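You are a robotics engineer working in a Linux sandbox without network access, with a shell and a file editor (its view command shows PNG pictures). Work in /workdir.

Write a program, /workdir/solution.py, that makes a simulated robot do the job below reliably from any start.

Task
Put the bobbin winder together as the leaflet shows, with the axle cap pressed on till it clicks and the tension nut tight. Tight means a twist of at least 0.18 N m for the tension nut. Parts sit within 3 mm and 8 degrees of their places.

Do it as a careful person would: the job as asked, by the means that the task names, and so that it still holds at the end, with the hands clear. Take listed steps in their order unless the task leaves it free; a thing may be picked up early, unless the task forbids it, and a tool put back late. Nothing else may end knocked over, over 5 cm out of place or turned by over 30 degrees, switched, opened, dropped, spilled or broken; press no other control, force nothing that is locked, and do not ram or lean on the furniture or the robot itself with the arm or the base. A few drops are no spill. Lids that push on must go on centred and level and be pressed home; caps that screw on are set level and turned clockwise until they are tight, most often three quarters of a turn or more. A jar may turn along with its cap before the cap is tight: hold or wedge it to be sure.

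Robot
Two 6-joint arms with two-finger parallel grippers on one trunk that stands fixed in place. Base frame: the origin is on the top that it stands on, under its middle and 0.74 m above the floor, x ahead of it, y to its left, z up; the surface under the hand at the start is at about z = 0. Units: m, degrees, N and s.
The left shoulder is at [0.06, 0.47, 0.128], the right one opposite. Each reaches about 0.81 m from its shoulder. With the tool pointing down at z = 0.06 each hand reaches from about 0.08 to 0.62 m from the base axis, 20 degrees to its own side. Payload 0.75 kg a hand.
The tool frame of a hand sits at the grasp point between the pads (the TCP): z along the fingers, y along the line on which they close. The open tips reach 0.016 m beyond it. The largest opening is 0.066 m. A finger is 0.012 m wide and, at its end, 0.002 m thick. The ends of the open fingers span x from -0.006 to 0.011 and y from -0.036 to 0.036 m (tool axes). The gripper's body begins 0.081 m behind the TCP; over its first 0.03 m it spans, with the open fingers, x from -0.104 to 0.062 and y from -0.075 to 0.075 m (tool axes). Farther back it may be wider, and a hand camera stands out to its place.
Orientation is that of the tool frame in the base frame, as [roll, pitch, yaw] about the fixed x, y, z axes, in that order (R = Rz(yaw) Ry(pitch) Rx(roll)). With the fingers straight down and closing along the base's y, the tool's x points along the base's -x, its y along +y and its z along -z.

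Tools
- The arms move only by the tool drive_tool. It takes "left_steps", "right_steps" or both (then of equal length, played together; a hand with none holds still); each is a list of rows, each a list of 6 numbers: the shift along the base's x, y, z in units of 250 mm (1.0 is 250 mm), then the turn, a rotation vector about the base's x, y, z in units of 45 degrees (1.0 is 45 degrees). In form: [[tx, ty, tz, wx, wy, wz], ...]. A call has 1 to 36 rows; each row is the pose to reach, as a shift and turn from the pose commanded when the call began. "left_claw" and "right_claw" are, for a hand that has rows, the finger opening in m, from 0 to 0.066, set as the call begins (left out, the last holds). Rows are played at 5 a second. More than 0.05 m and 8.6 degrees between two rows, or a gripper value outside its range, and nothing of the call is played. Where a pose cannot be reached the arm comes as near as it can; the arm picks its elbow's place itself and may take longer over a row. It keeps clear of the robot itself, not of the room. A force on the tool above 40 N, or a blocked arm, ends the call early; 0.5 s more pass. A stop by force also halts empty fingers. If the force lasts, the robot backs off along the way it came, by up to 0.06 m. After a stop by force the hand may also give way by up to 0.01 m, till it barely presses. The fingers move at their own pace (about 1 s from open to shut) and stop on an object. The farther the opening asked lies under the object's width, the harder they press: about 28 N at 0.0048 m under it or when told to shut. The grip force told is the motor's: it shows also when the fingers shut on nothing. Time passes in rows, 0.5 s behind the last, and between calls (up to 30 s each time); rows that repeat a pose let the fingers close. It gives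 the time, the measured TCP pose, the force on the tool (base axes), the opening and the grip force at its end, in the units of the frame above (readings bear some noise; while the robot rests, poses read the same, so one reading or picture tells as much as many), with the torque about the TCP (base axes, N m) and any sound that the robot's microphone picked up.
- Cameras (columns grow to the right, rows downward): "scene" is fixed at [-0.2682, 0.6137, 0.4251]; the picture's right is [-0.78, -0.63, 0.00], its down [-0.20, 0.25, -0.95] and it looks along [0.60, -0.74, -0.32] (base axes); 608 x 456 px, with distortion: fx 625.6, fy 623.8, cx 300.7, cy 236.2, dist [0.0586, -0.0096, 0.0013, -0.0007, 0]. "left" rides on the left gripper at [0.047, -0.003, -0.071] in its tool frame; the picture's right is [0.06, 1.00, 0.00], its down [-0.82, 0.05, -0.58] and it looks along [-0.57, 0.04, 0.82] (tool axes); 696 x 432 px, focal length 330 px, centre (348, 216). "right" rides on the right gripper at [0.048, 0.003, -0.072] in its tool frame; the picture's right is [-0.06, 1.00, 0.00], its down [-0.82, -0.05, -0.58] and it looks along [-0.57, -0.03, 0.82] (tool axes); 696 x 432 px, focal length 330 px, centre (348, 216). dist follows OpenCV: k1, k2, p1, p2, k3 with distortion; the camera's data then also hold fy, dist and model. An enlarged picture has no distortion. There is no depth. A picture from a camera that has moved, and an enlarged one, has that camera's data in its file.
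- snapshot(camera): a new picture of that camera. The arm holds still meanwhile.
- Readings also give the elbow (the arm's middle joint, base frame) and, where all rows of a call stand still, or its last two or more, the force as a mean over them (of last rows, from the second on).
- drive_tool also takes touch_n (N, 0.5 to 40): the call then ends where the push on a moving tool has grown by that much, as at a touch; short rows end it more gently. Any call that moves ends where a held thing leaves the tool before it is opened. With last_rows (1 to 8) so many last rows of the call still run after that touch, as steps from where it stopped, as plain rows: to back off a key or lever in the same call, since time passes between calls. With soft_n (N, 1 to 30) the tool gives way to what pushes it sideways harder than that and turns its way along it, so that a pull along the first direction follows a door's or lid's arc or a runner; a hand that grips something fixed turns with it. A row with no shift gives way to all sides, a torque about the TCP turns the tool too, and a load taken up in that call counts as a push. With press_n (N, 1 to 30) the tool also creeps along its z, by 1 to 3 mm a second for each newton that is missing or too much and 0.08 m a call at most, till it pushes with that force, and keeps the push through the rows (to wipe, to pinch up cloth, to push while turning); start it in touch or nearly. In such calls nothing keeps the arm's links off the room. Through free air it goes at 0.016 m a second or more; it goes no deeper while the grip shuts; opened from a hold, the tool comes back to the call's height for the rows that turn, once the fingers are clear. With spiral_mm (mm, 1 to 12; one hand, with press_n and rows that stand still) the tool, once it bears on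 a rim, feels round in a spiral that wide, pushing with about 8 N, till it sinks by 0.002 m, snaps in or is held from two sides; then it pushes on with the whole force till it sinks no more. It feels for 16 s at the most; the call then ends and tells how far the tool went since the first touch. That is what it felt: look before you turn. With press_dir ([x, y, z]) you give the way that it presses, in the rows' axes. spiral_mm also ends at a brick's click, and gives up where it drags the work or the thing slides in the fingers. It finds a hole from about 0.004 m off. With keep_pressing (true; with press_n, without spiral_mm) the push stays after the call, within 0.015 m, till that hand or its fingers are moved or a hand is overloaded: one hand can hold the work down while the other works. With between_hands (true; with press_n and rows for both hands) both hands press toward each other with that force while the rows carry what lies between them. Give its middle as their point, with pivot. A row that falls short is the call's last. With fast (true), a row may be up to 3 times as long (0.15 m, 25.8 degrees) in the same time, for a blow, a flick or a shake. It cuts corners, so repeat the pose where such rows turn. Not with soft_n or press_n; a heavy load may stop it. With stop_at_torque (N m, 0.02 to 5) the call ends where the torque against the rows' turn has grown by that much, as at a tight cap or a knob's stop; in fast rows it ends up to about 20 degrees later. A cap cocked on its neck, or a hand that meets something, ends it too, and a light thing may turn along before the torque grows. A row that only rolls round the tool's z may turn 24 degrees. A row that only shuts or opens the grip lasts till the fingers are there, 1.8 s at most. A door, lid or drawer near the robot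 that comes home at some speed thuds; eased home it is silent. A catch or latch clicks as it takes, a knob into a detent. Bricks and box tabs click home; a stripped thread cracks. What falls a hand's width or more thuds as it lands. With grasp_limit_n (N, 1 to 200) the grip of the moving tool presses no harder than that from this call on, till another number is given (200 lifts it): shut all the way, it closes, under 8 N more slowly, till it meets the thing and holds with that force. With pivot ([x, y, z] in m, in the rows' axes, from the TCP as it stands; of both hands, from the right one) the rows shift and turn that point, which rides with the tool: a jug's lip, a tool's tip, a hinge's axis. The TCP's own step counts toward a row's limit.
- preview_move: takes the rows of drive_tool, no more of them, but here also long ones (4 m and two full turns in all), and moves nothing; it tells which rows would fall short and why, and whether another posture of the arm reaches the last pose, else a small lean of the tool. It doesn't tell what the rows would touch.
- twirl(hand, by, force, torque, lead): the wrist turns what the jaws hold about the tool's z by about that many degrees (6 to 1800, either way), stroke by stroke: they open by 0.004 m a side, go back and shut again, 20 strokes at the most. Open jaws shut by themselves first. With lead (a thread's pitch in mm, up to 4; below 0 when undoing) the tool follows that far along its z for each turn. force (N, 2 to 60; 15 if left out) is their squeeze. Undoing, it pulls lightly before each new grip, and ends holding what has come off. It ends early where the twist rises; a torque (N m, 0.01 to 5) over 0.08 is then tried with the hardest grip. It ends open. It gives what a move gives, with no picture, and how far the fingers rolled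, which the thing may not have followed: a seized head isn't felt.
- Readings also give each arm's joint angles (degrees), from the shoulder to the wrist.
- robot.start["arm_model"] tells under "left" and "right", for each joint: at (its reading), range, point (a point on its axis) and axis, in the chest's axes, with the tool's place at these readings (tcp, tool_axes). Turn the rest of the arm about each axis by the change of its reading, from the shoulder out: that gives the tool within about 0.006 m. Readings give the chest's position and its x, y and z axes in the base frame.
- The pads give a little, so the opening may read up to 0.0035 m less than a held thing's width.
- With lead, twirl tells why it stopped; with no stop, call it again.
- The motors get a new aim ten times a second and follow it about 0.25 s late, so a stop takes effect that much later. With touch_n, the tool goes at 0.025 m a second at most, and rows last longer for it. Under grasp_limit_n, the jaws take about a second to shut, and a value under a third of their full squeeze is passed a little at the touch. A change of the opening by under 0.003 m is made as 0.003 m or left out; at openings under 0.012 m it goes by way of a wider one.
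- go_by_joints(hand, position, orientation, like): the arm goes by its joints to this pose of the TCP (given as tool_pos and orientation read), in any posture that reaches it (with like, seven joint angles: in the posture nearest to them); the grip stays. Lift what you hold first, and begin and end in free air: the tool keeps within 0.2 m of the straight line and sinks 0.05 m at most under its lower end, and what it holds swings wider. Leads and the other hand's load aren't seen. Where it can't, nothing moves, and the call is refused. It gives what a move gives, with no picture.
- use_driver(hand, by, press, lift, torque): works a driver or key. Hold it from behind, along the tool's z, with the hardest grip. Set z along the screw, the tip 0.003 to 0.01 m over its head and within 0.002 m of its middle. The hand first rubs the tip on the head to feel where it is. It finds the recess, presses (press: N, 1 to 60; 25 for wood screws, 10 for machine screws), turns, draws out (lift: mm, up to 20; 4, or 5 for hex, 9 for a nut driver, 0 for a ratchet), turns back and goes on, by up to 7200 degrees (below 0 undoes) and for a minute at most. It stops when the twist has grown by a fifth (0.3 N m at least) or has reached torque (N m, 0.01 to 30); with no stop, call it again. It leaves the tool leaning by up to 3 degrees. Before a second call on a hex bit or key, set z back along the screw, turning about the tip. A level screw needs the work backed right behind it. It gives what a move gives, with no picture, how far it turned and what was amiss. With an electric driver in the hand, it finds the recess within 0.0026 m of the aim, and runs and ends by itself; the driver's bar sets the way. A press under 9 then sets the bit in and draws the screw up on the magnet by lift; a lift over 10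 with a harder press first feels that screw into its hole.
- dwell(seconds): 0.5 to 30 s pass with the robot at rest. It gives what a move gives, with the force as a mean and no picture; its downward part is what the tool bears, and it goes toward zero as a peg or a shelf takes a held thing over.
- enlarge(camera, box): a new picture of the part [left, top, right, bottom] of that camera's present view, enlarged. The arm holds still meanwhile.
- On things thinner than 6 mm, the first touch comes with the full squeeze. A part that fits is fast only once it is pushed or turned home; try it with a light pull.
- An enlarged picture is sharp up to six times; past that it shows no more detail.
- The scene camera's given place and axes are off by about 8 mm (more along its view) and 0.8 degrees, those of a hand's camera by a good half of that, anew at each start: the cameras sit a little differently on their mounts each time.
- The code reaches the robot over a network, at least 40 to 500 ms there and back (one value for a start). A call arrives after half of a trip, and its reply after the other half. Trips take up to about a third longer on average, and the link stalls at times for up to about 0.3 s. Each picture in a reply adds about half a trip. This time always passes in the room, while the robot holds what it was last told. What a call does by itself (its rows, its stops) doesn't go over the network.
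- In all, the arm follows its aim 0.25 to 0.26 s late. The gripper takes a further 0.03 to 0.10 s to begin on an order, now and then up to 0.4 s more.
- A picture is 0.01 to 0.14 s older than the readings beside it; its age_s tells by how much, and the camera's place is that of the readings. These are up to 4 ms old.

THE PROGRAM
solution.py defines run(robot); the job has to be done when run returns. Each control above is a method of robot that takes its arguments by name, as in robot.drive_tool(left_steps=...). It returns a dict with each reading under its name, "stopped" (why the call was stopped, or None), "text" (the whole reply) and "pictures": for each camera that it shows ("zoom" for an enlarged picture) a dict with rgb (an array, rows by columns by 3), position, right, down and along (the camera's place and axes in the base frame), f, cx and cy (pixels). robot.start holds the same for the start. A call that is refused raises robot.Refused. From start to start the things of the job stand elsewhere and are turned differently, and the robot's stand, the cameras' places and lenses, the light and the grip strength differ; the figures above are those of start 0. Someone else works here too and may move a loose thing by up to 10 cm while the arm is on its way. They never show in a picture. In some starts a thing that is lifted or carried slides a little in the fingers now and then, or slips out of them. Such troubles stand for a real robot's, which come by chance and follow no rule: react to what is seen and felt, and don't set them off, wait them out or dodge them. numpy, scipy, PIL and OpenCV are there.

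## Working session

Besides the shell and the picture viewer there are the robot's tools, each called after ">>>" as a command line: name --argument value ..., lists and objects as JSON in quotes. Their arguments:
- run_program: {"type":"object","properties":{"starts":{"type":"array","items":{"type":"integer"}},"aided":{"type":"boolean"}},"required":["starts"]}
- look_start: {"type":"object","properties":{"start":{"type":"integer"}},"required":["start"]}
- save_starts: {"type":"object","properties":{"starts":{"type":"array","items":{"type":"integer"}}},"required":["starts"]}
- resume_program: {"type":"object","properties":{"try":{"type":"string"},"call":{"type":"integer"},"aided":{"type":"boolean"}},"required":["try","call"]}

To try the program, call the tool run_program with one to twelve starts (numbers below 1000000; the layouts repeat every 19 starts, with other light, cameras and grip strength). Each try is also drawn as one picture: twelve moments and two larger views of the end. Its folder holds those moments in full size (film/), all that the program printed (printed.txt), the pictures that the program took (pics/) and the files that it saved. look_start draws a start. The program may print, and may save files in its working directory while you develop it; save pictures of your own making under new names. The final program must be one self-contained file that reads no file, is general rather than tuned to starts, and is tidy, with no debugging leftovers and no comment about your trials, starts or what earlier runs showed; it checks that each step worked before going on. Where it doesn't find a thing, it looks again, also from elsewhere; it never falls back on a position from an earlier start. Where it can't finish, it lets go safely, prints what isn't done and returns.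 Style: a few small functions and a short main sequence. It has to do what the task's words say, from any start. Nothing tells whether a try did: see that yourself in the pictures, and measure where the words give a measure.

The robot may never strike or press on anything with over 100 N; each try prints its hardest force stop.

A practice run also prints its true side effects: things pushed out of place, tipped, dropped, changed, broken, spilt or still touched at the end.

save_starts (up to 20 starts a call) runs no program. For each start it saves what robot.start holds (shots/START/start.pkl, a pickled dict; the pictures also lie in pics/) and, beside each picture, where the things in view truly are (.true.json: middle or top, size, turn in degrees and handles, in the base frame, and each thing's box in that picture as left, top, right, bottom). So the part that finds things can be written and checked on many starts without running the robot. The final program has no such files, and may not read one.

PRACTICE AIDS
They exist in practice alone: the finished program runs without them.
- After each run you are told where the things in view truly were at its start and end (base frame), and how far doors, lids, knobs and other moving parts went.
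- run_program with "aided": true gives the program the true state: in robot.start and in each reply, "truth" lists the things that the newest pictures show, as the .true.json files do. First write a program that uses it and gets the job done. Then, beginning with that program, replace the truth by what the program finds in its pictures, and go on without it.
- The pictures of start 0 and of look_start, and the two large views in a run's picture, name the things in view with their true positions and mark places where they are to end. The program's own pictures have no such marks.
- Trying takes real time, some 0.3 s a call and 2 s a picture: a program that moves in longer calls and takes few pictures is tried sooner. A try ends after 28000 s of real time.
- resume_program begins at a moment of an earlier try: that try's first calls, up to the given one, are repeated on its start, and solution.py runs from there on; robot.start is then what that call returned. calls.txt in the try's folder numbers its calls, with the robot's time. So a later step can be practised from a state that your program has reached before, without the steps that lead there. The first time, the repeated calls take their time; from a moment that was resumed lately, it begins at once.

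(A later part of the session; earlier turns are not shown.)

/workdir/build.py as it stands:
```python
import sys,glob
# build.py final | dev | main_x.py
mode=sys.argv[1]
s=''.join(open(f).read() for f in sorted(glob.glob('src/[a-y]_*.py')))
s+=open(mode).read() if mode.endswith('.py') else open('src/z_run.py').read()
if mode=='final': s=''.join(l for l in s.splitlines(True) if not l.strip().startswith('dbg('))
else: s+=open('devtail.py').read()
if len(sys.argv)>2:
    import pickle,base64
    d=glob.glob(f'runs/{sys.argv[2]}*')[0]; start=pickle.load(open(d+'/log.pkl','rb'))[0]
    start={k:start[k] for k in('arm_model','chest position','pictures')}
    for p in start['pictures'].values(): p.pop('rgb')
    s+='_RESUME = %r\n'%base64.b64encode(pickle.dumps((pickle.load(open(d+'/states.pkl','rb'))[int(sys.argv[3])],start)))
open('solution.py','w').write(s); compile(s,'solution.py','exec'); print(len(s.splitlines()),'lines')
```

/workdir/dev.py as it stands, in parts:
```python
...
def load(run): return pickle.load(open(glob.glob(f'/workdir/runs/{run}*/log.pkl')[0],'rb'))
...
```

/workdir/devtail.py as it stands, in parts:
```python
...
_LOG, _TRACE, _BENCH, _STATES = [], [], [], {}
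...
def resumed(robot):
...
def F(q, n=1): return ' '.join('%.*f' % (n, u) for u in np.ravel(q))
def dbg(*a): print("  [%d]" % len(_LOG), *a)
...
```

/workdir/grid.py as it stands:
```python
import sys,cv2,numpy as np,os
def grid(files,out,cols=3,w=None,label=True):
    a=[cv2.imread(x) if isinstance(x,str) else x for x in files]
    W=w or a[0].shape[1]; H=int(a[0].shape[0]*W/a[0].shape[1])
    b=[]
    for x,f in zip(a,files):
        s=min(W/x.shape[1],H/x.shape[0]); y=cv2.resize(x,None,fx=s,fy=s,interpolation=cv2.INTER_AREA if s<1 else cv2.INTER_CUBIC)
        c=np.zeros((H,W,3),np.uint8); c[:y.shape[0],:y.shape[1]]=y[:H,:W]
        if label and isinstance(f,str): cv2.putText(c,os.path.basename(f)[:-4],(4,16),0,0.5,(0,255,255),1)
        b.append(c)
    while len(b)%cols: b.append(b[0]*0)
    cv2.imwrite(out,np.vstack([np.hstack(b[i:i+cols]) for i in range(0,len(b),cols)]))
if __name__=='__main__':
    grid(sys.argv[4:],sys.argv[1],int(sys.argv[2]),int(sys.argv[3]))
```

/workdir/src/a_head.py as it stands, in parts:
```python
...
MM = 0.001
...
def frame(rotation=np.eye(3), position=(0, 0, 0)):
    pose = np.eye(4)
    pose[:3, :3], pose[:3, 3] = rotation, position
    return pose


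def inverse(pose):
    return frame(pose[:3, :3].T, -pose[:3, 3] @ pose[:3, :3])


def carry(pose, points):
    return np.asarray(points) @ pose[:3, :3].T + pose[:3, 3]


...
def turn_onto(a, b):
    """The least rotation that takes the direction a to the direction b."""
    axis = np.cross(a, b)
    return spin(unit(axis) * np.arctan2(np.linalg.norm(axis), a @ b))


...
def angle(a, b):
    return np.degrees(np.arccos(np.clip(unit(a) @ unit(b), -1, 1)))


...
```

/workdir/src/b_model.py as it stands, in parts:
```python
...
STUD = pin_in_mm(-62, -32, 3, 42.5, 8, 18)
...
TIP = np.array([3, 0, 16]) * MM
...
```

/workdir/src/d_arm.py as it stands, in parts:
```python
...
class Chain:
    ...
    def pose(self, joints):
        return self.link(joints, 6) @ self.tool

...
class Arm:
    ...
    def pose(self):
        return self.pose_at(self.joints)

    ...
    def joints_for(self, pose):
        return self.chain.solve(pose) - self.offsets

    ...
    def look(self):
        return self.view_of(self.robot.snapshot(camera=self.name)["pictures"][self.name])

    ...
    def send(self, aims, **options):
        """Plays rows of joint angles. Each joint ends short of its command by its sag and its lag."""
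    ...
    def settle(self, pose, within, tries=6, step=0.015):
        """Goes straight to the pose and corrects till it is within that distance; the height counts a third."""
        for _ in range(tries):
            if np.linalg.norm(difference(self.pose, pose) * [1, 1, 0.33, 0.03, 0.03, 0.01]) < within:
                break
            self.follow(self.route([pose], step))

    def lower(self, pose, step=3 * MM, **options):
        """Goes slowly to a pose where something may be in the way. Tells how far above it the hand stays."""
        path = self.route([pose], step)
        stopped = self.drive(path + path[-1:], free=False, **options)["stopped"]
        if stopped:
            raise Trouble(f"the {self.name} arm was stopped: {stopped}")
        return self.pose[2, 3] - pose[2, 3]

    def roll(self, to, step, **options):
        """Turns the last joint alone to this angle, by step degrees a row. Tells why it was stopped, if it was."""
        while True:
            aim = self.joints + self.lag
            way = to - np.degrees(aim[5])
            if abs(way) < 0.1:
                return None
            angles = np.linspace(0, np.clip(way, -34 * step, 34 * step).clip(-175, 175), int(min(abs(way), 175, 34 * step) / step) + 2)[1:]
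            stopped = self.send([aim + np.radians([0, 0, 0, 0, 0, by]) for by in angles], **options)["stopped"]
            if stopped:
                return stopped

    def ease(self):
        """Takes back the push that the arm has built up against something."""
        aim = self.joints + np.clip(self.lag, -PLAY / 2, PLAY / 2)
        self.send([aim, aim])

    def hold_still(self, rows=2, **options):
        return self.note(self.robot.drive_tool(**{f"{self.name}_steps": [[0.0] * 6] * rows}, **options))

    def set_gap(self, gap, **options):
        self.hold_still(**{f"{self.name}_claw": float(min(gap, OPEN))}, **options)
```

```bash
cd /workdir && python3 - <<'EOF'
import re
s=open('src/d_arm.py').read()
a=s.index('    def roll(self'); b=s.index('    def ease(self')
s=s[:a]+'''    def roll(self, by, step=8, **options):
        """Turns the last joint alone by so many degrees. Tells why it was stopped, if it was."""
        rows = int(abs(by) / step) + 1
        for count in map(len, np.array_split(range(rows), rows // 21 + 1)):
            aim = self.joints + self.lag
            stopped = self.send([aim + np.radians([0, 0, 0, 0, 0, by * (k + 1) / rows]) for k in range(count)], **options)["stopped"]
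            if stopped:
                return stopped
        return None

'''+s[b:]
open('src/d_arm.py','w').write(s)
EOF
cat > main_t.py <<'EOF'
def run(robot):
    bench = resumed(robot)
    arm = bench.arms[0]
    arm.look()
    def rep(tag):
        r = _LOG[-1][2]
        T = [(t['centre'][2] if 'nut' in t['name'] else t['centre'][:2], t['yaw']) for t in r.get('truth', []) if t['name'] in ('tension nut', 'winder base')]
        extra = [l for l in r['text'].splitlines() if not l.startswith(('left', 'right', 'chest', 'clock'))]
        dbg(tag, 'off', F((carry(inverse(bench.base), carry(arm.pose, TIP * Z)) - STUD.foot) * 1e3), 'tilt', F(angle(arm.pose[:3, 2], -Z)), 'j6', F(np.degrees([arm.joints[5], arm.lag[5]])), 'T', r['left_wrist_torque'][2], 'gap', F(arm.gap * 1e3), extra or '', T)
    def grip_at(tips):
        return frame(turn_onto(arm.pose[:3, 2], -Z) @ arm.pose[:3, :3], carry(bench.base, STUD.foot + (tips + TIP[2]) * Z))
    arm.lower(grip_at(0.031)); rep('down')
    arm.ease()
    for stroke in range(12):
        arm.set_gap(0.036)
        arm.roll(155 - np.degrees(arm.joints[5])); rep('back')
        arm.settle(grip_at(0.030), 0.8 * MM)
        arm.set_gap(0)
        stopped = arm.roll(-310, stop_at_torque=0.12); rep('turned')
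        if stopped: break
    for k in range(2):
        arm.hold_still(); rep('still')
    arm.set_gap(0.036); rep('open'); arm.roll(60); arm.settle(grip_at(0.030), 0.8 * MM); rep('back'); arm.set_gap(0); rep('shut')
    for k in range(24):
        arm.roll(-(1.5 if k < 12 else 4), 2); rep('more')
EOF
python3 build.py main_t.py 022 111
```

```text
1188 lines
```

>>> resume_program --try "022_start17" --call 111 --aided true

```text
start 17: the program ran to its end; ended at 347 s after 81 calls; force stops 0; side effects: none; picture: runs/023_start17/film.png
truly, at the start (base frame, m): winder base middle [0.292, -0.072, 0.042], turned -90.0 degrees; crank wheel middle [0.363, -0.245, 0.027], turned 94.0 degrees; tyred spindle middle [0.195, -0.085, 0.027], turned -158.0 degrees; brass bobbin middle [0.222, -0.242, 0.02], turned -90.0 degrees; tension disc middle [0.292, 0.178, 0.016], turned -90.0 degrees; tension disc middle [0.292, 0.108, 0.016], turned -90.0 degrees; spool felt middle [0.367, 0.178, 0.017], turned -90.0 degrees; thread spool middle [0.419, -0.048, 0.034], turned 59.0 degrees; axle cap middle [0.196, -0.042, 0.014], turned -9.0 degrees; tension nut middle [0.269, 0.225, 0.014], turned -98.0 degrees; bobbin winder board middle [0.292, -0.072, 0.009], turned -90.0 degrees; bobbin winder leaflet middle [0.579, -0.096, 0.133], turned -89.0 degrees
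truly, at the end (base frame, m): winder base middle [0.293, -0.072, 0.042], turned -91.0 degrees; crank wheel middle [0.363, -0.246, 0.027], turned 94.0 degrees; tyred spindle middle [0.195, -0.086, 0.027], turned -158.0 degrees; brass bobbin middle [0.222, -0.243, 0.02], turned -90.0 degrees; tension disc middle [0.261, -0.009, 0.05], turned -70.0 degrees; tension disc middle [0.262, -0.009, 0.046], turned -110.0 degrees; spool felt middle [0.367, 0.177, 0.017], turned -90.0 degrees; thread spool middle [0.419, -0.049, 0.034], turned 59.0 degrees; axle cap middle [0.196, -0.043, 0.014], turned -9.0 degrees; tension nut middle [0.262, -0.009, 0.059], turned 179.0 degrees; bobbin winder board middle [0.292, -0.073, 0.009], turned -90.0 degrees; blue toddler t-shirt middle [0.339, -0.556, 0.032], its own corners (two of the hem, then the upper outer ends) [[0.418, -0.551, 0.001], [0.346, -0.56, 0.001], [0.29, -0.458, 0.001], [0.394, -0.633, 0.001]], the middle of its top edge [0.255, -0.533, 0.005], 20% lying open; bobbin winder leaflet middle [0.579, -0.096, 0.133], turned -89.0 degrees
0.061, 91.0)]
  [46] back off -1.6 0.4 30.6 tilt 0.2 j6 154.2 0.8 T -0.08 gap 36.4  [([0.293, -0.072], -91.0), (0.061, 91.0)]
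  [53] turned off 0.9 3.2 27.3 tilt 0.6 j6 -155.3 -0.1 T 0.11 gap 24.5  [([0.293, -0.072], -91.0), (0.06, 148.0)]
  [56] back off -1.5 -2.4 26.0 tilt 0.6 j6 154.4 0.5 T -0.04 gap 36.4  [([0.293, -0.072], -91.0), (0.06, 148.0)]
  [65] turned off -0.1 2.8 29.5 tilt 0.7 j6 -154.7 -0.6 T 0.15 gap 24.8  [([0.293, -0.072], -91.0), (0.059, -160.0)]
  [68] back off -0.7 0.4 31.7 tilt 0.4 j6 153.6 0.8 T -0.1 gap 36.0  [([0.293, -0.072], -91.0), (0.059, -160.0)]
  [76] turned off 1.0 0.4 30.9 tilt 0.1 j6 132.3 -0.0 T -0.14 gap 24.5 ['stopped in row 4 (left hand): the torque grew by the amount asked; the commanded pose is now the measured one'] [([0.293, -0.072], -91.0), (0.059, 179.0)]
  [77] still off 1.0 0.3 30.9 tilt 0.1 j6 132.4 -0.0 T -0.12 gap 24.5  [([0.293, -0.072], -91.0), (0.059, 179.0)]
  [78] still off 1.0 0.3 30.9 tilt 0.1 j6 132.4 -0.0 T -0.09 gap 24.5  [([0.293, -0.072], -91.0), (0.059, 179.0)]
  [79] open off -0.5 -0.2 31.0 tilt 0.3 j6 132.4 -0.0 T 0.01 gap 35.6  [([0.293, -0.072], -91.0), (0.059, 179.0)]
Traceback (most recent call last):
  File "solution.py", line 1185, in run
    try: _run(_Robot(robot))
         ~~~~^^^^^^^^^^^^^^^
  File "solution.py", line 1124, in run
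    arm.set_gap(0.036); rep('open'); arm.roll(60); arm.settle(grip_at(0.030), 0.8 * MM); rep('back'); arm.set_gap(0); rep('shut')
                                                   ~~~~~~~~~~^^^^^^^^^^^^^^^^^^^^^^^^^^
  File "solution.py", line 685, in settle
    self.follow(self.route([pose], step))
    ~~~~~~~~~~~^^^^^^^^^^^^^^^^^^^^^^^^^^
  File "solution.py", line 663, in follow
    stopped = self.drive(path[start:start + 30], **options)["stopped"]
              ~~~~~~~~~~^^^^^^^^^^^^^^^^^^^^^^^^^^^^^^^^^^^
  File "solution.py", line 654, in drive
    reply = self.send(aims, **options)
  File "solution.py", line 643, in send
    reply = self.note(self.robot.drive_tool(**{f"{self.name}_steps": np.array(rows).tolist()}, **options))
                      ~~~~~~~~~~~~~~~~~~~~~^^^^^^^^^^^^^^^^^^^^^^^^^^^^^^^^^^^^^^^^^^^^^^^^^^^^^^^^^^^^^^
  File "solution.py", line 1176, in call
    r = getattr(s._r, n)(**k)
Refused: row 1 steps farther than a row can; nothing moved
```

```bash
cd /workdir && cat runs/023_start17/printed.txt | head -24; python3 - <<'EOF'
from dev import *
st,log,tr=load('023')
for i,(n,k,r) in enumerate(log,1):
    if n=='drive_tool':
        rows=np.array(k['left_steps'])
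        print(i,len(rows),F(rows[-1,:3]*250),'|',F(rows[-1,3:]*45),'| pos',F(np.array(r['left_tool_pos'])*1e3),'| j',F(r['left_joint angles']),'| F',F(r['left_ft_force']),'T',r['left_wrist_torque'][2], 'g',r['left_finger_gap'], r['clock'])
EOF
```

```text
  [2] down off 1.6 0.3 32.6 tilt 0.6 j6 -7.4 -0.3 T 0.06 gap 24.8  [([0.292, -0.072], -90.0), (0.065, -165.0)]
  [6] back off -0.7 -0.5 30.9 tilt 0.1 j6 154.4 0.4 T -0.05 gap 36.0  [([0.292, -0.072], -90.0), (0.065, -165.0)]
  [10] turned off 0.1 0.5 29.9 tilt 0.2 j6 -155.0 -0.2 T 0.1 gap 24.1  [([0.292, -0.072], -90.0), (0.065, -115.0)]
  [13] back off 3.3 0.9 29.4 tilt 0.8 j6 153.8 1.0 T -0.09 gap 36.4  [([0.292, -0.072], -90.0), (0.065, -115.0)]
  [20] turned off -0.2 0.0 28.7 tilt 0.2 j6 -155.2 -0.4 T 0.1 gap 24.5  [([0.292, -0.072], -90.0), (0.064, -60.0)]
  [23] back off -3.2 -2.6 24.9 tilt 1.2 j6 154.1 0.4 T -0.06 gap 36.4  [([0.292, -0.072], -90.0), (0.064, -60.0)]
  [28] turned off -0.9 2.1 27.9 tilt 0.2 j6 -155.6 -0.3 T 0.12 gap 24.8  [([0.293, -0.072], -91.0), (0.063, -9.0)]
  [31] back off 2.1 3.2 35.0 tilt 0.9 j6 154.1 0.6 T -0.07 gap 35.6  [([0.293, -0.072], -91.0), (0.063, -9.0)]
  [36] turned off -0.2 2.7 29.9 tilt 0.3 j6 -154.9 -0.2 T 0.12 gap 24.5  [([0.293, -0.072], -91.0), (0.062, 38.0)]
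  [39] back off 2.2 1.1 29.6 tilt 0.3 j6 153.8 1.0 T -0.11 gap 36.4  [([0.293, -0.072], -91.0), (0.062, 38.0)]
  [43] turned off -1.1 1.7 28.2 tilt 0.4 j6 -154.8 0.1 T 0.06 gap 24.5  [([0.293, -0.072], -91.0), (0.061, 91.0)]
  [46] back off -1.6 0.4 30.6 tilt 0.2 j6 154.2 0.8 T -0.08 gap 36.4  [([0.293, -0.072], -91.0), (0.061, 91.0)]
  [53] turned off 0.9 3.2 27.3 tilt 0.6 j6 -155.3 -0.1 T 0.11 gap 24.5  [([0.293, -0.072], -91.0), (0.06, 148.0)]
  [56] back off -1.5 -2.4 26.0 tilt 0.6 j6 154.4 0.5 T -0.04 gap 36.4  [([0.293, -0.072], -91.0), (0.06, 148.0)]
  [65] turned off -0.1 2.8 29.5 tilt 0.7 j6 -154.7 -0.6 T 0.15 gap 24.8  [([0.293, -0.072], -91.0), (0.059, -160.0)]
  [68] back off -0.7 0.4 31.7 tilt 0.4 j6 153.6 0.8 T -0.1 gap 36.0  [([0.293, -0.072], -91.0), (0.059, -160.0)]
  [76] turned off 1.0 0.4 30.9 tilt 0.1 j6 132.3 -0.0 T -0.14 gap 24.5 ['stopped in row 4 (left hand): the torque grew by the amount asked; the commanded pose is now the measured one'] [([0.293, -0.072], -91.0), (0.059, 179.0)]
  [77] still off 1.0 0.3 30.9 tilt 0.1 j6 132.4 -0.0 T -0.12 gap 24.5  [([0.293, -0.072], -91.0), (0.059, 179.0)]
  [78] still off 1.0 0.3 30.9 tilt 0.1 j6 132.4 -0.0 T -0.09 gap 24.5  [([0.293, -0.072], -91.0), (0.059, 179.0)]
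  [79] open off -0.5 -0.2 31.0 tilt 0.3 j6 132.4 -0.0 T 0.01 gap 35.6  [([0.293, -0.072], -91.0), (0.059, 179.0)]
Traceback (most recent call last):
  File "solution.py", line 1185, in run
    try: _run(_Robot(robot))
         ~~~~^^^^^^^^^^^^^^^
2 4    2.1    2.9   -8.7 |   -0.5    2.0    0.0 | pos  255.9  -17.3   79.7 | j   67.0   35.2    0.0   66.4    2.9   75.7   -7.3 | F    4.0   -9.9   10.2 T 0.06 g 0.0248 150.2
3 2   -0.1   -2.7    8.1 |   -1.1   -0.7   -0.0 | pos  256.0  -17.3   79.8 | j   67.0   35.1    0.0   66.5    2.9   75.6   -7.3 | F    0.8   -3.4    0.6 T 0.03 g 0.0248 151.2
4 2    0.0    0.0    0.0 |    0.0    0.0    0.0 | pos  256.0  -17.1   79.7 | j   67.0   35.1    0.0   66.5    2.9   75.6   -7.3 | F    2.5   -3.3    0.9 T 0.04 g 0.036 152.4
5 11    0.1    0.4   -0.1 |    1.8    7.2   84.7 | pos  254.8  -15.5   77.9 | j   67.0   35.1    0.0   66.8    3.1   75.8   76.8 | F   -1.4    2.0    0.2 T -0.1 g 0.036 155.2
6 10   -0.1    0.1   -0.0 |    1.6    6.5   77.0 | pos  255.1  -15.1   78.0 | j   67.0   35.1    0.0   66.8    3.0   75.9  154.4 | F   -2.5    5.8   -0.7 T -0.05 g 0.036 157.8
7 1    1.0   -1.6   -2.1 |   -0.0    0.1    0.0 | pos  255.2  -15.3   77.9 | j   67.0   35.2    0.0   66.6    3.0   75.9  154.5 | F   -6.2   12.7   -1.2 T -0.09 g 0.036 158.5
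8 2    0.0    0.0    0.0 |    0.0    0.0    0.0 | pos  255.3  -16.0   77.7 | j   67.0   35.2    0.0   66.6    3.1   75.8  154.5 | F   -2.8    6.1    1.5 T -0.05 g 0.0241 159.7
9 20    0.2   -0.9   -0.2 |   -3.5  -13.6 -158.3 | pos  254.9  -14.4   77.1 | j   66.9   35.4    0.0   66.5    3.1   76.4   -3.9 | F   -0.7   -1.0    7.1 T 0.11 g 0.0245 167.1
10 19   -0.1    0.3   -0.0 |   -3.3  -13.2 -150.4 | pos  256.2  -15.9   77.0 | j   66.8   35.4    0.0   66.5    3.2   75.7 -155.0 | F   -6.0   13.6   -0.3 T 0.1 g 0.0241 171.5
11 2    0.0    0.0    0.0 |    0.0    0.0    0.0 | pos  256.7  -17.4   76.9 | j   66.8   35.4    0.0   66.5    3.3   75.3 -155.1 | F   -1.0    1.4    1.5 T 0.02 g 0.0364 172.7
12 20    0.7   -1.7   -0.0 |    3.3   14.5  158.2 | pos  257.3  -18.3   76.8 | j   66.8   35.5    0.0   66.4    3.2   75.3    3.0 | F   -2.1    7.1    0.8 T -0.1 g 0.0364 177.2
13 19   -0.0    0.3   -0.0 |    3.2   14.3  150.4 | pos  256.7  -18.9   76.7 | j   66.8   35.6    0.0   66.3    3.5   75.1  153.8 | F   -1.7    2.6   -0.1 T -0.09 g 0.0364 181.6
14 1   -4.2    3.8    7.0 |    0.4   -0.2   -1.0 | pos  256.6  -14.8   74.7 | j   66.8   35.3    0.0   67.1    3.1   75.3  154.2 | F    6.1  -15.0   -0.8 T 0.04 g 0.0364 182.4
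15 1    1.3   -3.6    5.1 |   -0.7   -0.3   -0.7 | pos  256.6  -14.6   78.9 | j   66.8   35.2    0.0   66.6    3.0   76.0  153.7 | F   -1.8    3.9   -3.8 T 0.1 g 0.0364 183.2
16 1   -0.1   -0.1  -11.9 |    1.0    0.5    0.7 | pos  257.2  -17.2   78.9 | j   66.8   35.3    0.0   66.3    3.1   75.7  153.7 | F   -3.4    9.0    0.1 T -0.07 g 0.0364 184.1
17 1   -1.9    4.7   -5.2 |    1.1    0.4   -0.0 | pos  255.9  -16.1   77.4 | j   66.9   35.5    0.0   66.2    3.1   76.1  153.9 | F    1.5   -0.2    2.2 T -0.06 g 0.0364 184.8
18 2    0.0    0.0    0.0 |    0.0    0.0    0.0 | pos  255.4  -15.5   77.0 | j   67.0   35.5    0.0   66.3    3.0   76.2  154.0 | F    2.9   -3.8    4.9 T -0.12 g 0.0245 186.0
19 20   -0.4    0.4   -0.4 |   -4.3   -9.9 -158.6 | pos  255.1  -15.0   76.2 | j   67.1   35.5    0.0   66.5    2.7   76.1   -4.0 | F    3.6   -7.2    8.9 T 0.1 g 0.0245 193.4
20 19   -0.1    0.3   -0.0 |   -4.0   -9.1 -150.7 | pos  255.6  -15.7   75.8 | j   67.0   35.5    0.0   66.6    2.9   75.8 -155.2 | F   -0.2    1.1    1.6 T 0.1 g 0.0245 197.8
21 2    0.0    0.0    0.0 |    0.0    0.0    0.0 | pos  254.9  -15.0   75.3 | j   67.0   35.5    0.0   66.6    2.9   76.0 -155.5 | F    1.5   -2.3    2.9 T 0.08 g 0.0364 198.9
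22 20   -0.5    0.5   -0.5 |    4.6    9.3  158.6 | pos  253.6  -12.3   72.4 | j   67.1   35.6    0.0   67.0    2.7   76.3    2.9 | F    0.0    0.3    0.9 T -0.03 g 0.0364 203.5
23 19   -0.0    0.3   -0.0 |    4.5    8.4  151.0 | pos  253.0  -13.0   71.8 | j   67.2   35.7    0.0   66.9    2.8   76.3  154.1 | F   -0.3    1.7    1.0 T -0.06 g 0.0364 208.1
24 1    6.1   -4.9   16.7 |   -2.6   -0.8   -0.4 | pos  254.0  -15.5   74.1 | j   67.0   35.7    0.0   66.5    3.3   76.1  153.6 | F   -0.1   -0.7   -5.0 T 0.07 g 0.0364 208.9
25 1    1.5    0.2    0.4 |    0.0   -0.3    0.6 | pos  256.1  -15.9   75.2 | j   66.9   35.6    0.0   66.5    3.0   75.8  154.1 | F   -0.2   -1.2   -4.7 T -0.06 g 0.0364 209.7
26 2    0.0    0.0    0.0 |    0.0    0.0    0.0 | pos  255.5  -16.0   75.5 | j   66.9   35.6    0.0   66.5    3.2   75.8  154.0 | F    0.8   -3.1   -0.5 T 0.11 g 0.0248 210.9
27 20   -0.5   -0.3    0.3 |   -1.9  -16.2 -158.1 | pos  256.3  -14.2   75.1 | j   66.8   35.6    0.0   66.6    3.0   76.1   -4.6 | F    0.5   -1.2   -0.8 T 0.11 g 0.0248 215.6
28 19   -0.1    0.3   -0.0 |   -2.1  -15.5 -150.2 | pos  257.8  -15.0   75.0 | j   66.7   35.6    0.0   66.6    3.1   75.7 -155.5 | F    1.6   -4.7   -0.1 T 0.12 g 0.0248 220.0
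29 2    0.0    0.0    0.0 |    0.0    0.0    0.0 | pos  257.2  -15.4   76.0 | j   66.7   35.5    0.0   66.4    3.3   75.9 -156.0 | F   -0.8    1.6   -4.7 T 0.1 g 0.0356 221.2
30 20   -0.4   -0.5    1.0 |    2.3   16.5  158.2 | pos  258.4  -15.6   79.6 | j   66.7   35.2    0.0   66.3    3.1   76.1    2.6 | F   -2.7    3.8   -3.0 T -0.1 g 0.0356 225.8
31 19   -0.0    0.3   -0.0 |    2.3   15.7  150.7 | pos  258.8  -17.7   82.2 | j   66.7   35.2    0.0   65.9    3.2   75.9  154.2 | F    3.2   -9.0   -0.7 T -0.07 g 0.0356 230.2
32 1   -4.9    3.7  -16.3 |    2.1    0.6   -0.5 | pos  256.1  -14.9   77.4 | j   66.8   35.2    0.0   66.7    3.1   75.8  154.4 | F    2.1   -3.1    2.7 T -0.11 g 0.0356 230.9
33 1    1.4   -3.9    4.1 |   -0.7   -0.4   -0.0 | pos  256.1  -15.4   77.6 | j   66.8   35.5    0.0   66.1    3.1   76.4  154.5 | F   -5.1   14.3   -1.8 T -0.1 g 0.0356 231.7
34 2    0.0    0.0    0.0 |    0.0    0.0    0.0 | pos  257.1  -15.8   78.0 | j   66.8   35.6    0.0   66.0    2.9   76.4  154.7 | F   -3.2    8.8    0.1 T -0.05 g 0.0245 232.9
35 20    1.1   -0.6    0.4 |   -2.9  -12.7 -158.3 | pos  256.4  -13.9   77.0 | j   67.0   35.6    0.0   66.0    2.4   76.9   -3.4 | F   -1.0    2.5    5.1 T 0.11 g 0.0245 240.7
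36 19   -0.1    0.3   -0.0 |   -2.5  -12.1 -150.5 | pos  258.2  -15.7   76.9 | j   66.8   35.7    0.0   66.1    2.7   76.2 -154.8 | F   -3.8   11.0    0.1 T 0.12 g 0.0245 245.1
37 2    0.0    0.0    0.0 |    0.0    0.0    0.0 | pos  257.7  -16.5   76.9 | j   66.8   35.7    0.0   66.0    2.8   76.0 -155.2 | F   -1.8    4.9   -0.4 T 0.06 g 0.0364 246.2
38 20   -0.3   -1.0    0.0 |    2.6   13.0  158.2 | pos  256.9  -17.8   76.8 | j   67.0   35.7    0.0   66.0    2.9   75.9    3.0 | F   -3.5    9.3   -1.1 T -0.07 g 0.0364 250.8
39 19   -0.0    0.3   -0.0 |    2.7   12.6  150.6 | pos  256.7  -18.0   76.7 | j   67.0   35.7    0.0   65.9    2.9   75.8  153.8 | F   -1.2    4.8   -0.2 T -0.11 g 0.0364 255.2
40 1   -2.1    3.2    6.5 |   -0.4    0.1    0.0 | pos  255.0  -15.6   75.9 | j   67.0   35.4    0.0   66.6    3.0   75.8  154.2 | F    6.2  -15.8   -0.8 T -0.12 g 0.0364 256.0
41 2    0.0    0.0    0.0 |    0.0    0.0    0.0 | pos  257.1  -15.3   75.7 | j   66.8   35.4    0.0   66.7    2.9   75.5  154.5 | F    5.7   -8.8   -0.5 T -0.09 g 0.0245 257.2
42 20    2.2    0.1   -0.1 |   -2.9  -14.7 -157.8 | pos  257.0  -14.4   75.5 | j   66.8   35.2    0.0   67.2    2.9   75.2   -3.5 | F    4.4   -7.7   -0.3 T 0.13 g 0.0245 264.9
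43 19   -0.1    0.3   -0.0 |   -2.4  -14.2 -150.3 | pos  257.3  -14.7   75.3 | j   66.7   35.1    0.0   67.3    3.1   75.0 -154.8 | F    5.4   -9.8    0.4 T 0.06 g 0.0245 269.3
44 2    0.0    0.0    0.0 |    0.0    0.0    0.0 | pos  257.2  -14.6   75.5 | j   66.7   35.1    0.0   67.3    3.1   75.0 -155.0 | F    5.0   -9.7   -2.1 T 0.09 g 0.0364 270.5
45 20    0.1   -0.1    0.2 |    2.6   15.0  158.1 | pos  256.9  -14.0   76.0 | j   66.8   35.0    0.0   67.3    2.9   75.3    3.4 | F    0.9    1.1   -2.1 T -0.07 g 0.0364 275.1
46 19   -0.0    0.3   -0.0 |    2.5   14.2  150.3 | pos  256.0  -14.2   77.7 | j   66.8   35.0    0.0   67.1    3.2   75.6  154.3 | F    0.1    0.5   -2.1 T -0.08 g 0.0364 279.5
47 1   -0.6   -3.0   -6.6 |    0.6    0.1   -0.7 | pos  256.5  -14.6   78.0 | j   66.8   35.1    0.0   66.8    3.1   75.8  154.4 | F   -4.8   11.7   -0.9 T 0.08 g 0.0364 280.3
48 1   -0.0   -0.4   -0.4 |    0.0    0.0   -0.0 | pos  257.1  -16.1   77.9 | j   66.8   35.4    0.0   66.4    3.1   75.8  154.4 | F   -5.0   14.1   -1.3 T 0.1 g 0.0364 281.0
49 1   -1.6    3.7   -4.6 |    0.8    0.3   -0.0 | pos  256.9  -15.0   77.1 | j   66.8   35.5    0.0   66.4    3.0   76.1  154.3 | F   -0.9    4.4    1.9 T 0.1 g 0.0364 281.8
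50 1   -0.6   -1.0    0.1 |   -0.3    0.2    0.1 | pos  255.9  -16.5   75.8 | j   66.8   35.5    0.0   66.5    3.3   75.7  154.1 | F    0.1   -0.4    2.5 T 0.07 g 0.0364 282.6
51 2    0.0    0.0    0.0 |    0.0    0.0    0.0 | pos  256.9  -16.6   76.0 | j   66.8   35.6    0.0   66.5    3.2   75.5  154.1 | F    3.4   -3.4    4.6 T -0.1 g 0.0248 283.8
52 20    1.1   -0.3    0.2 |   -4.3  -11.9 -158.4 | pos  256.3  -12.5   74.7 | j   66.8   35.4    0.0   66.8    2.9   76.3   -4.2 | F    2.2   -2.6    6.1 T 0.08 g 0.0241 290.8
53 19   -0.1    0.3   -0.0 |   -3.8  -11.4 -150.5 | pos  258.9  -16.6   74.5 | j   66.7   35.5    0.0   66.8    3.0   74.9 -155.3 | F   -2.1    4.0    0.5 T 0.11 g 0.0245 295.3
54 2    0.0    0.0    0.0 |    0.0    0.0    0.0 | pos  257.2  -15.8   74.2 | j   66.7   35.5    0.0   66.8    3.2   75.3 -155.4 | F   -0.4    1.9    1.1 T 0.06 g 0.0364 296.5
55 20   -1.5    0.7   -0.3 |    4.4   11.6  158.5 | pos  253.4  -14.4   73.6 | j   67.1   35.5    0.0   66.9    3.1   76.0    3.2 | F   -2.0    5.9   -0.3 T -0.1 g 0.0364 301.1
56 19   -0.0    0.3   -0.0 |    4.4   10.5  150.8 | pos  253.3  -14.5   73.0 | j   67.1   35.6    0.0   66.9    3.2   75.9  154.4 | F   -0.5    3.5    1.4 T -0.04 g 0.0364 305.5
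57 1    6.2   -2.8   16.3 |   -2.0   -1.0   -0.5 | pos  255.6  -14.6   74.7 | j   66.8   35.5    0.0   66.7    3.2   75.9  153.8 | F   -0.7   -0.5   -5.0 T 0.06 g 0.0364 306.2
58 1   -3.0   -1.7    1.1 |   -0.0   -0.2    0.3 | pos  256.8  -15.5   76.3 | j   66.9   35.5    0.0   66.3    2.8   76.0  154.5 | F   -0.1   -0.2   -5.1 T -0.01 g 0.0364 307.0
59 1   -2.5    2.3   -3.9 |    0.4    0.5   -0.6 | pos  255.4  -17.1   77.1 | j   67.0   35.5    0.0   66.3    3.2   75.8  154.4 | F    4.4  -10.0   -2.8 T 0.09 g 0.0364 307.8
60 1    0.8    1.4    0.3 |    0.3   -0.2   -0.0 | pos  256.4  -16.3   77.4 | j   67.0   35.5    0.0   66.3    2.9   75.9  154.4 | F    4.6  -12.1   -1.4 T 0.07 g 0.0364 308.6
61 1   -0.8   -0.2    0.2 |   -0.1    0.3    0.1 | pos  254.9  -14.6   77.4 | j   67.0   35.4    0.0   66.3    3.0   76.4  154.2 | F    1.0   -3.0   -3.6 T 0.06 g 0.0364 309.4
62 1    0.7   -1.0   -0.3 |   -0.3   -0.0    0.7 | pos  255.1  -16.7   77.3 | j   67.0   35.3    0.0   66.5    3.2   75.7  154.2 | F    5.3  -10.9   -0.7 T -0.02 g 0.0364 310.2
63 2    0.0    0.0    0.0 |    0.0    0.0    0.0 | pos  257.2  -16.6   77.5 | j   66.8   35.3    0.0   66.6    3.1   75.4  154.5 | F    7.8  -16.4    0.5 T -0.14 g 0.0248 311.4
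64 20    2.2   -0.1    0.3 |   -2.5  -15.9 -157.9 | pos  256.6  -13.2   76.9 | j   66.8   35.0    0.0   67.1    2.9   75.8   -3.6 | F   -2.2    2.4    0.2 T 0.13 g 0.0248 319.5
65 19   -0.1    0.3   -0.0 |   -2.1  -15.4 -150.2 | pos  258.4  -15.6   76.7 | j   66.6   35.0    0.0   67.2    3.1   74.8 -154.7 | F    0.5    0.4   -0.3 T 0.15 g 0.0248 324.0
66 2    0.0    0.0    0.0 |    0.0    0.0    0.0 | pos  258.2  -15.5   76.9 | j   66.7   35.0    0.0   67.2    3.1   74.9 -155.3 | F    2.2   -5.4   -3.6 T 0.09 g 0.036 325.2
67 20   -0.0   -0.1    0.2 |    2.2   16.0  157.7 | pos  257.7  -15.2   77.9 | j   66.8   34.9    0.0   67.1    2.9   75.2    3.1 | F    3.6   -5.3   -1.3 T -0.09 g 0.036 329.9
68 19   -0.0    0.3   -0.0 |    2.0   15.1  150.4 | pos  256.0  -15.0   78.9 | j   66.8   34.9    0.0   67.0    3.2   75.4  153.7 | F    1.0    1.0   -3.0 T -0.1 g 0.036 334.3
69 1   -0.9   -1.8   -7.9 |    0.9    0.2   -0.6 | pos  256.5  -15.3   79.1 | j   66.8   35.0    0.0   66.8    3.1   75.6  153.9 | F   -5.0   13.0   -0.3 T -0.06 g 0.036 335.1
70 1    0.1   -0.1   -0.9 |    0.1   -0.0   -0.6 | pos  256.7  -15.8   78.1 | j   66.8   35.4    0.0   66.3    3.1   76.0  153.4 | F   -5.1   13.6   -1.9 T 0.07 g 0.036 335.8
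71 1   -1.3    3.0   -4.7 |    0.6    0.3    0.7 | pos  256.8  -15.8   75.4 | j   66.8   35.4    0.0   66.8    3.0   75.4  153.9 | F    3.4   -5.0    2.1 T -0.12 g 0.036 336.6
72 1    0.9   -2.8    5.1 |   -0.6   -0.2   -0.6 | pos  256.3  -15.1   78.4 | j   66.8   35.4    0.0   66.2    3.0   76.4  154.0 | F   -5.0   13.1   -1.2 T 0.08 g 0.036 337.4
73 1   -1.3    2.6   -5.0 |    0.5    0.2   -0.0 | pos  256.8  -16.0   76.5 | j   66.9   35.4    0.0   66.5    3.0   75.7  153.9 | F    0.6   -1.7    2.7 T 0.09 g 0.036 338.2
74 1    0.8   -2.7    4.6 |   -0.5   -0.2   -0.1 | pos  255.9  -15.2   77.9 | j   66.9   35.4    0.0   66.2    3.0   76.3  153.9 | F   -4.5   13.4   -1.7 T 0.05 g 0.036 339.0
75 2    0.0    0.0    0.0 |    0.0    0.0    0.0 | pos  257.0  -16.1   77.9 | j   66.8   35.4    0.0   66.2    3.1   76.1  153.7 | F   -1.7    5.0    1.6 T 0.07 g 0.0245 340.3
76 20    1.2   -1.1    0.1 |   -3.3  -13.3 -158.6 | pos  256.0  -16.8   78.0 | j   66.9   35.5    0.0   66.1    3.1   76.0  132.3 | F    1.9   -4.2   -0.1 T -0.14 g 0.0245 342.1
77 2    0.0    0.0    0.0 |    0.0    0.0    0.0 | pos  255.9  -16.8   78.0 | j   66.9   35.5    0.0   66.1    3.1   76.0  132.4 | F    2.0   -3.4    0.4 T -0.12 g 0.0245 343.1
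78 2    0.0    0.0    0.0 |    0.0    0.0    0.0 | pos  255.9  -16.8   78.0 | j   66.9   35.5    0.0   66.1    3.1   76.0  132.4 | F    1.0   -4.0    0.8 T -0.09 g 0.0245 344.0
79 2    0.0    0.0    0.0 |    0.0    0.0    0.0 | pos  255.4  -15.4   78.1 | j   66.9   35.5    0.0   66.1    3.1   76.5  132.4 | F   -5.1    9.4   -2.2 T 0.01 g 0.0356 345.2
80 8   -0.7    1.4    0.1 |    1.5    5.3   59.9 | pos  256.0  -14.8   77.2 | j   66.6   35.5    0.0   66.3    3.7   76.4  175.1 | F    0.1   -2.7    0.2 T -0.08 g 0.0356 347.2
```

```bash
cd /workdir && tail -8 runs/023_start17/calls.txt; wc -l runs/023_start17/calls.txt; python3 - <<'EOF'
from dev import *
st,log,tr=load('023')
print(log[75][2]['text'])
print({k:v for k,v in log[75][2].items() if k not in('text','truth','pictures')})
print([t for t in log[75][2]['truth'] if 'nut' in t['name'] or 'base' in t['name']])
EOF
```

```text
184 338.2 s drive_tool
185 339.0 s drive_tool
186 340.3 s drive_tool
187 342.1 s drive_tool
188 343.1 s drive_tool
189 344.0 s drive_tool
190 345.2 s drive_tool
191 347.2 s drive_tool
191 runs/023_start17/calls.txt
clock: 342.1
left_tool_pos: [0.256, -0.0168, 0.078]
left_orientation: [179.7, -3.7, -113.9]
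left_ft_force: [1.9, -4.2, -0.1]
left_wrist_torque: [0.11, 0.16, -0.14]
left_finger_gap: 0.0245
left_grasp_force: 25.5
left_joint angles: [66.9, 35.5, 0.0, 66.1, 3.1, 76.0, 132.3]
left_elbow: [0.1472, 0.2649, 0.338]
right_tool_pos: [0.3031, -0.3607, 0.2682]
right_orientation: [-178.3, 0.9, -89.4]
right_ft_force: [-0.6, -0.7, 0.4]
right_wrist_torque: [0.01, 0.01, -0.02]
right_finger_gap: 0.0659
right_grasp_force: 0.1
right_joint angles: [24.1, -18.4, 0.0, 101.4, 0.1, 95.0, -66.5]
right_elbow: [0.0251, -0.4862, 0.4319]
left joints allow a turn about the tool's z of: [300.0, -40.0]
chest position: [-0.0002, 0.0001, 0.1281]
chest axes: [[1.0, 0.0, 0.0], [0.0, 1.0, 0.0], [0.0, 0.0, 1.0]]
stopped in row 4 (left hand): the torque grew by the amount asked; the commanded pose is now the measured one
{'stopped': 'stopped in row 4 (left hand): the torque grew by the amount asked; the commanded pose is now the measured one', 'clock': 342.1, 'left_tool_pos': [0.256, -0.0168, 0.078], 'left_orientation': [179.7, -3.7, -113.9], 'left_ft_force': [1.9, -4.2, -0.1], 'left_wrist_torque': [0.11, 0.16, -0.14], 'left_finger_gap': 0.0245, 'left_grasp_force': 25.5, 'left_joint angles': [66.9, 35.5, 0.0, 66.1, 3.1, 76.0, 132.3], 'left_elbow': [0.1472, 0.2649, 0.338], 'right_tool_pos': [0.3031, -0.3607, 0.2682], 'right_orientation': [-178.3, 0.9, -89.4], 'right_ft_force': [-0.6, -0.7, 0.4], 'right_wrist_torque': [0.01, 0.01, -0.02], 'right_finger_gap': 0.0659, 'right_grasp_force': 0.1, 'right_joint angles': [24.1, -18.4, 0.0, 101.4, 0.1, 95.0, -66.5], 'right_elbow': [0.0251, -0.4862, 0.4319], "left joints allow a turn about the tool's z of": [300.0, -40.0], 'chest position': [-0.0002, 0.0001, 0.1281], 'chest axes': [[1.0, 0.0, 0.0], [0.0, 1.0, 0.0], [0.0, 0.0, 1.0]], 'stopped in row 4 (left hand)':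 'the torque grew by the amount asked; the commanded pose is now the measured one'}
[{'name': 'winder base', 'centre': [0.293, -0.072, 0.042], 'size': [0.22, 0.125, 0.072], 'yaw': -91.0, 'tilt': 0, 'foot_top_z': [0.006, 0.078]}, {'name': 'tension nut', 'centre': [0.262, -0.009, 0.059], 'size': [0.026, 0.026, 0.015], 'yaw': 179.0, 'tilt': 0, 'foot_top_z': [0.052, 0.067]}]
```

```bash
cd /workdir && python3 - <<'EOF'
s=open('src/d_arm.py').read()
a=s.index('    def roll(self'); b=s.index('    def ease(self')
s=s[:a]+'''    def roll(self, pose, to, step=7.5, **options):
        """Turns the last joint to this angle, the others keeping the hand at the pose. Tells why it was stopped."""
        aim, start = self.joints_for(pose)[:5], np.degrees(self.joints[5] + self.lag[5])
        angles = np.radians(np.linspace(start, to, int(abs(to - start) / step) + 2)[1:])
        for some in np.array_split(angles, len(angles) // 23 + 1):
            stopped = self.send([np.r_[aim, last] for last in some], **options)["stopped"]
            if stopped:
                return stopped
        return None

'''+s[b:]
open('src/d_arm.py','w').write(s)
s=open('build.py').read()
s=s.replace("start=pickle.load(open(d+'/log.pkl','rb'))[0]","start=pickle.load(open((glob.glob(f'runs/{sys.argv[4]}*')[0] if len(sys.argv)>4 else d)+'/log.pkl','rb'))[0]")
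open('build.py','w').write(s)
EOF
cat > rep.py <<'EOF'
def rep(bench, arm, tag):
    r = _LOG[-1][2]
    T = [(t['centre'][2] if 'nut' in t['name'] else t['centre'][:2], t['yaw']) for t in r.get('truth', []) if t['name'] in ('tension nut', 'winder base')]
    extra = [l for l in r['text'].splitlines() if not l.startswith(('left', 'right', 'chest', 'clock'))]
    dbg(tag, 'off', F((carry(inverse(bench.base), carry(arm.pose, TIP * Z)) - STUD.foot) * 1e3), 'tilt', F(angle(arm.pose[:3, 2], -Z)), 'j6', F(np.degrees([arm.joints[5], arm.lag[5]])), 'T', r[arm.name + '_wrist_torque'][2], 'gap', F(arm.gap * 1e3), extra or '', T)
EOF
cat rep.py > main_t.py; cat >> main_t.py <<'EOF'
def run(robot):
    bench = resumed(robot)
    arm = bench.arms[0]
    arm.look()
    pose = arm.pose
    for to in list(range(144, 120, -2)) + list(range(120, 60, -4)):
        arm.roll(pose, to); rep(bench, arm, 'more')
EOF
python3 build.py main_t.py 023 75 022
```

```text
1175 lines
```

>>> resume_program --try "023_start17" --call 186 --aided true

```text
start 17: the program ran to its end; ended at 362 s after 28 calls; force stops 0; side effects: bw nut is still touched; picture: runs/024_start17/film.png
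truly, at the start (base frame, m): winder base middle [0.292, -0.072, 0.042], turned -90.0 degrees; crank wheel middle [0.363, -0.245, 0.027], turned 94.0 degrees; tyred spindle middle [0.195, -0.085, 0.027], turned -158.0 degrees; brass bobbin middle [0.222, -0.242, 0.02], turned -90.0 degrees; tension disc middle [0.292, 0.178, 0.016], turned -90.0 degrees; tension disc middle [0.292, 0.108, 0.016], turned -90.0 degrees; spool felt middle [0.367, 0.178, 0.017], turned -90.0 degrees; thread spool middle [0.419, -0.048, 0.034], turned 59.0 degrees; axle cap middle [0.196, -0.042, 0.014], turned -9.0 degrees; tension nut middle [0.269, 0.225, 0.014], turned -98.0 degrees; bobbin winder board middle [0.292, -0.072, 0.009], turned -90.0 degrees; bobbin winder leaflet middle [0.579, -0.096, 0.133], turned -89.0 degrees
truly, at the end (base frame, m): winder base middle [0.295, -0.074, 0.042], turned -91.0 degrees; crank wheel middle [0.364, -0.246, 0.027], turned 94.0 degrees; tyred spindle middle [0.196, -0.086, 0.027], turned -158.0 degrees; brass bobbin middle [0.223, -0.243, 0.02], turned -90.0 degrees; tension disc middle [0.263, -0.011, 0.05], turned -71.0 degrees; tension disc middle [0.265, -0.011, 0.046], turned -111.0 degrees; spool felt middle [0.368, 0.177, 0.017], turned -90.0 degrees; thread spool middle [0.42, -0.049, 0.034], turned 59.0 degrees; axle cap middle [0.197, -0.043, 0.014], turned -9.0 degrees; tension nut middle [0.264, -0.011, 0.059], turned 176.0 degrees; bobbin winder board middle [0.293, -0.073, 0.009], turned -90.0 degrees; blue toddler t-shirt middle [0.339, -0.556, 0.032], its own corners (two of the hem, then the upper outer ends) [[0.418, -0.551, 0.001], [0.346, -0.56, 0.001], [0.29, -0.458, 0.001], [0.394, -0.633, 0.001]], the middle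 of its top edge [0.255, -0.533, 0.005], 20% lying open; bobbin winder leaflet middle [0.579, -0.096, 0.133], turned -89.0 degrees
), (0.059, -177.0)]
  [7] more off -0.0 0.9 30.5 tilt 0.1 j6 134.9 -0.9 T 0.36 gap 24.5  [([0.293, -0.072], -91.0), (0.059, -179.0)]
  [8] more off -0.0 0.9 30.5 tilt 0.1 j6 133.1 -1.1 T 0.39 gap 24.5  [([0.293, -0.072], -91.0), (0.059, 179.0)]
  [9] more off 0.1 0.8 30.5 tilt 0.1 j6 130.9 -0.9 T 0.38 gap 24.5  [([0.293, -0.072], -91.0), (0.059, 178.0)]
  [10] more off 0.4 0.5 30.8 tilt 0.1 j6 129.1 -1.1 T 0.34 gap 24.8  [([0.293, -0.072], -91.0), (0.059, 177.0)]
  [11] more off 0.6 0.2 30.8 tilt 0.2 j6 126.9 -1.0 T 0.36 gap 24.8  [([0.293, -0.072], -91.0), (0.059, 177.0)]
  [12] more off 1.1 -0.1 31.1 tilt 0.1 j6 124.7 -0.7 T 0.18 gap 24.5  [([0.293, -0.072], -91.0), (0.059, 177.0)]
  [13] more off 1.3 -0.6 31.1 tilt 0.2 j6 122.7 -0.7 T 0.18 gap 24.5  [([0.293, -0.072], -91.0), (0.059, 177.0)]
  [14] more off 1.6 -0.8 30.8 tilt 0.2 j6 120.7 -0.7 T 0.22 gap 24.5  [([0.293, -0.072], -91.0), (0.059, 177.0)]
  [15] more off 1.9 -1.7 31.0 tilt 0.2 j6 116.7 -0.7 T 0.21 gap 24.1  [([0.293, -0.072], -91.0), (0.059, 177.0)]
  [16] more off 2.5 -2.1 31.0 tilt 0.3 j6 112.9 -0.9 T 0.29 gap 24.1  [([0.293, -0.072], -91.0), (0.059, 177.0)]
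  [17] more off 3.1 -3.7 30.7 tilt 0.4 j6 108.6 -0.6 T 0.16 gap 23.4  [([0.293, -0.072], -91.0), (0.059, 176.0)]
  [18] more off 3.2 -4.9 31.1 tilt 0.2 j6 104.4 -0.4 T 0.08 gap 22.3  [([0.293, -0.072], -91.0), (0.059, 176.0)]
  [19] more off 3.3 -6.1 31.0 tilt 0.2 j6 100.5 -0.5 T 0.12 gap 21.6  [([0.293, -0.072], -91.0), (0.059, 176.0)]
  [20] more off 3.0 -7.0 31.1 tilt 0.4 j6 96.4 -0.4 T 0.26 gap 21.2  [([0.293, -0.072], -91.0), (0.059, 176.0)]
  [21] more off 3.1 -8.1 31.0 tilt 0.4 j6 92.8 -0.8 T 0.28 gap 20.5  [([0.293, -0.072], -91.0), (0.059, 176.0)]
  [22] more off 2.3 -8.9 31.4 tilt 0.7 j6 88.5 -0.5 T 0.27 gap 19.1  [([0.293, -0.072], -91.0), (0.059, 176.0)]
  [23] more off 1.8 -10.0 31.0 tilt 0.9 j6 84.1 -0.1 T 0.06 gap 17.6  [([0.293, -0.072], -91.0), (0.059, 176.0)]
  [24] more off 1.4 -10.6 31.2 tilt 0.9 j6 80.9 -0.9 T 0.35 gap 17.3  [([0.293, -0.072], -91.0), (0.059, 176.0)]
  [25] more off 1.0 -11.0 31.2 tilt 1.0 j6 77.0 -1.0 T 0.37 gap 16.6  [([0.293, -0.072], -91.0), (0.059, 176.0)]
  [26] more off -0.1 -11.5 31.5 tilt 1.2 j6 72.5 -0.6 T 0.07 gap 14.0  [([0.294, -0.072], -91.0), (0.059, 176.0)]
  [27] more off 0.2 -11.0 31.6 tilt 1.0 j6 68.5 -0.6 T 0.15 gap 12.2  [([0.295, -0.074], -91.0), (0.059, 176.0)]
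  [28] more off -0.6 -11.5 31.6 tilt 1.3 j6 64.9 -0.9 T 0.26 gap 11.2  [([0.295, -0.074], -91.0), (0.059, 176.0)]
```

```bash
cd /workdir && head -7 runs/024_start17/printed.txt; ls runs/024_start17/pics runs/024_start17/film
```

```text
  [2] more off -0.0 1.2 30.6 tilt 0.1 j6 144.6 -0.6 T 0.26 gap 24.5  [([0.293, -0.072], -91.0), (0.059, -169.0)]
  [3] more off 0.1 1.1 30.5 tilt 0.1 j6 142.3 -0.4 T 0.25 gap 24.5  [([0.293, -0.072], -91.0), (0.059, -171.0)]
  [4] more off 0.1 1.1 30.5 tilt 0.0 j6 140.5 -0.5 T 0.26 gap 24.5  [([0.293, -0.072], -91.0), (0.059, -173.0)]
  [5] more off 0.1 1.0 30.6 tilt 0.0 j6 139.0 -1.0 T 0.32 gap 24.5  [([0.293, -0.072], -91.0), (0.059, -175.0)]
  [6] more off -0.0 1.0 30.6 tilt 0.1 j6 136.7 -0.7 T 0.34 gap 24.5  [([0.293, -0.072], -91.0), (0.059, -177.0)]
  [7] more off -0.0 0.9 30.5 tilt 0.1 j6 134.9 -0.9 T 0.36 gap 24.5  [([0.293, -0.072], -91.0), (0.059, -179.0)]
  [8] more off -0.0 0.9 30.5 tilt 0.1 j6 133.1 -1.1 T 0.39 gap 24.5  [([0.293, -0.072], -91.0), (0.059, 179.0)]
runs/024_start17/film:
00_148s.png
01_158s.png
02_177s.png
03_193s.png
04_208s.png
05_232s.png
06_245s.png
07_279s.png
08_295s.png
09_311s.png
10_348s.png
11_362s.png

runs/024_start17/pics:
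225_left.json
225_left.png
```

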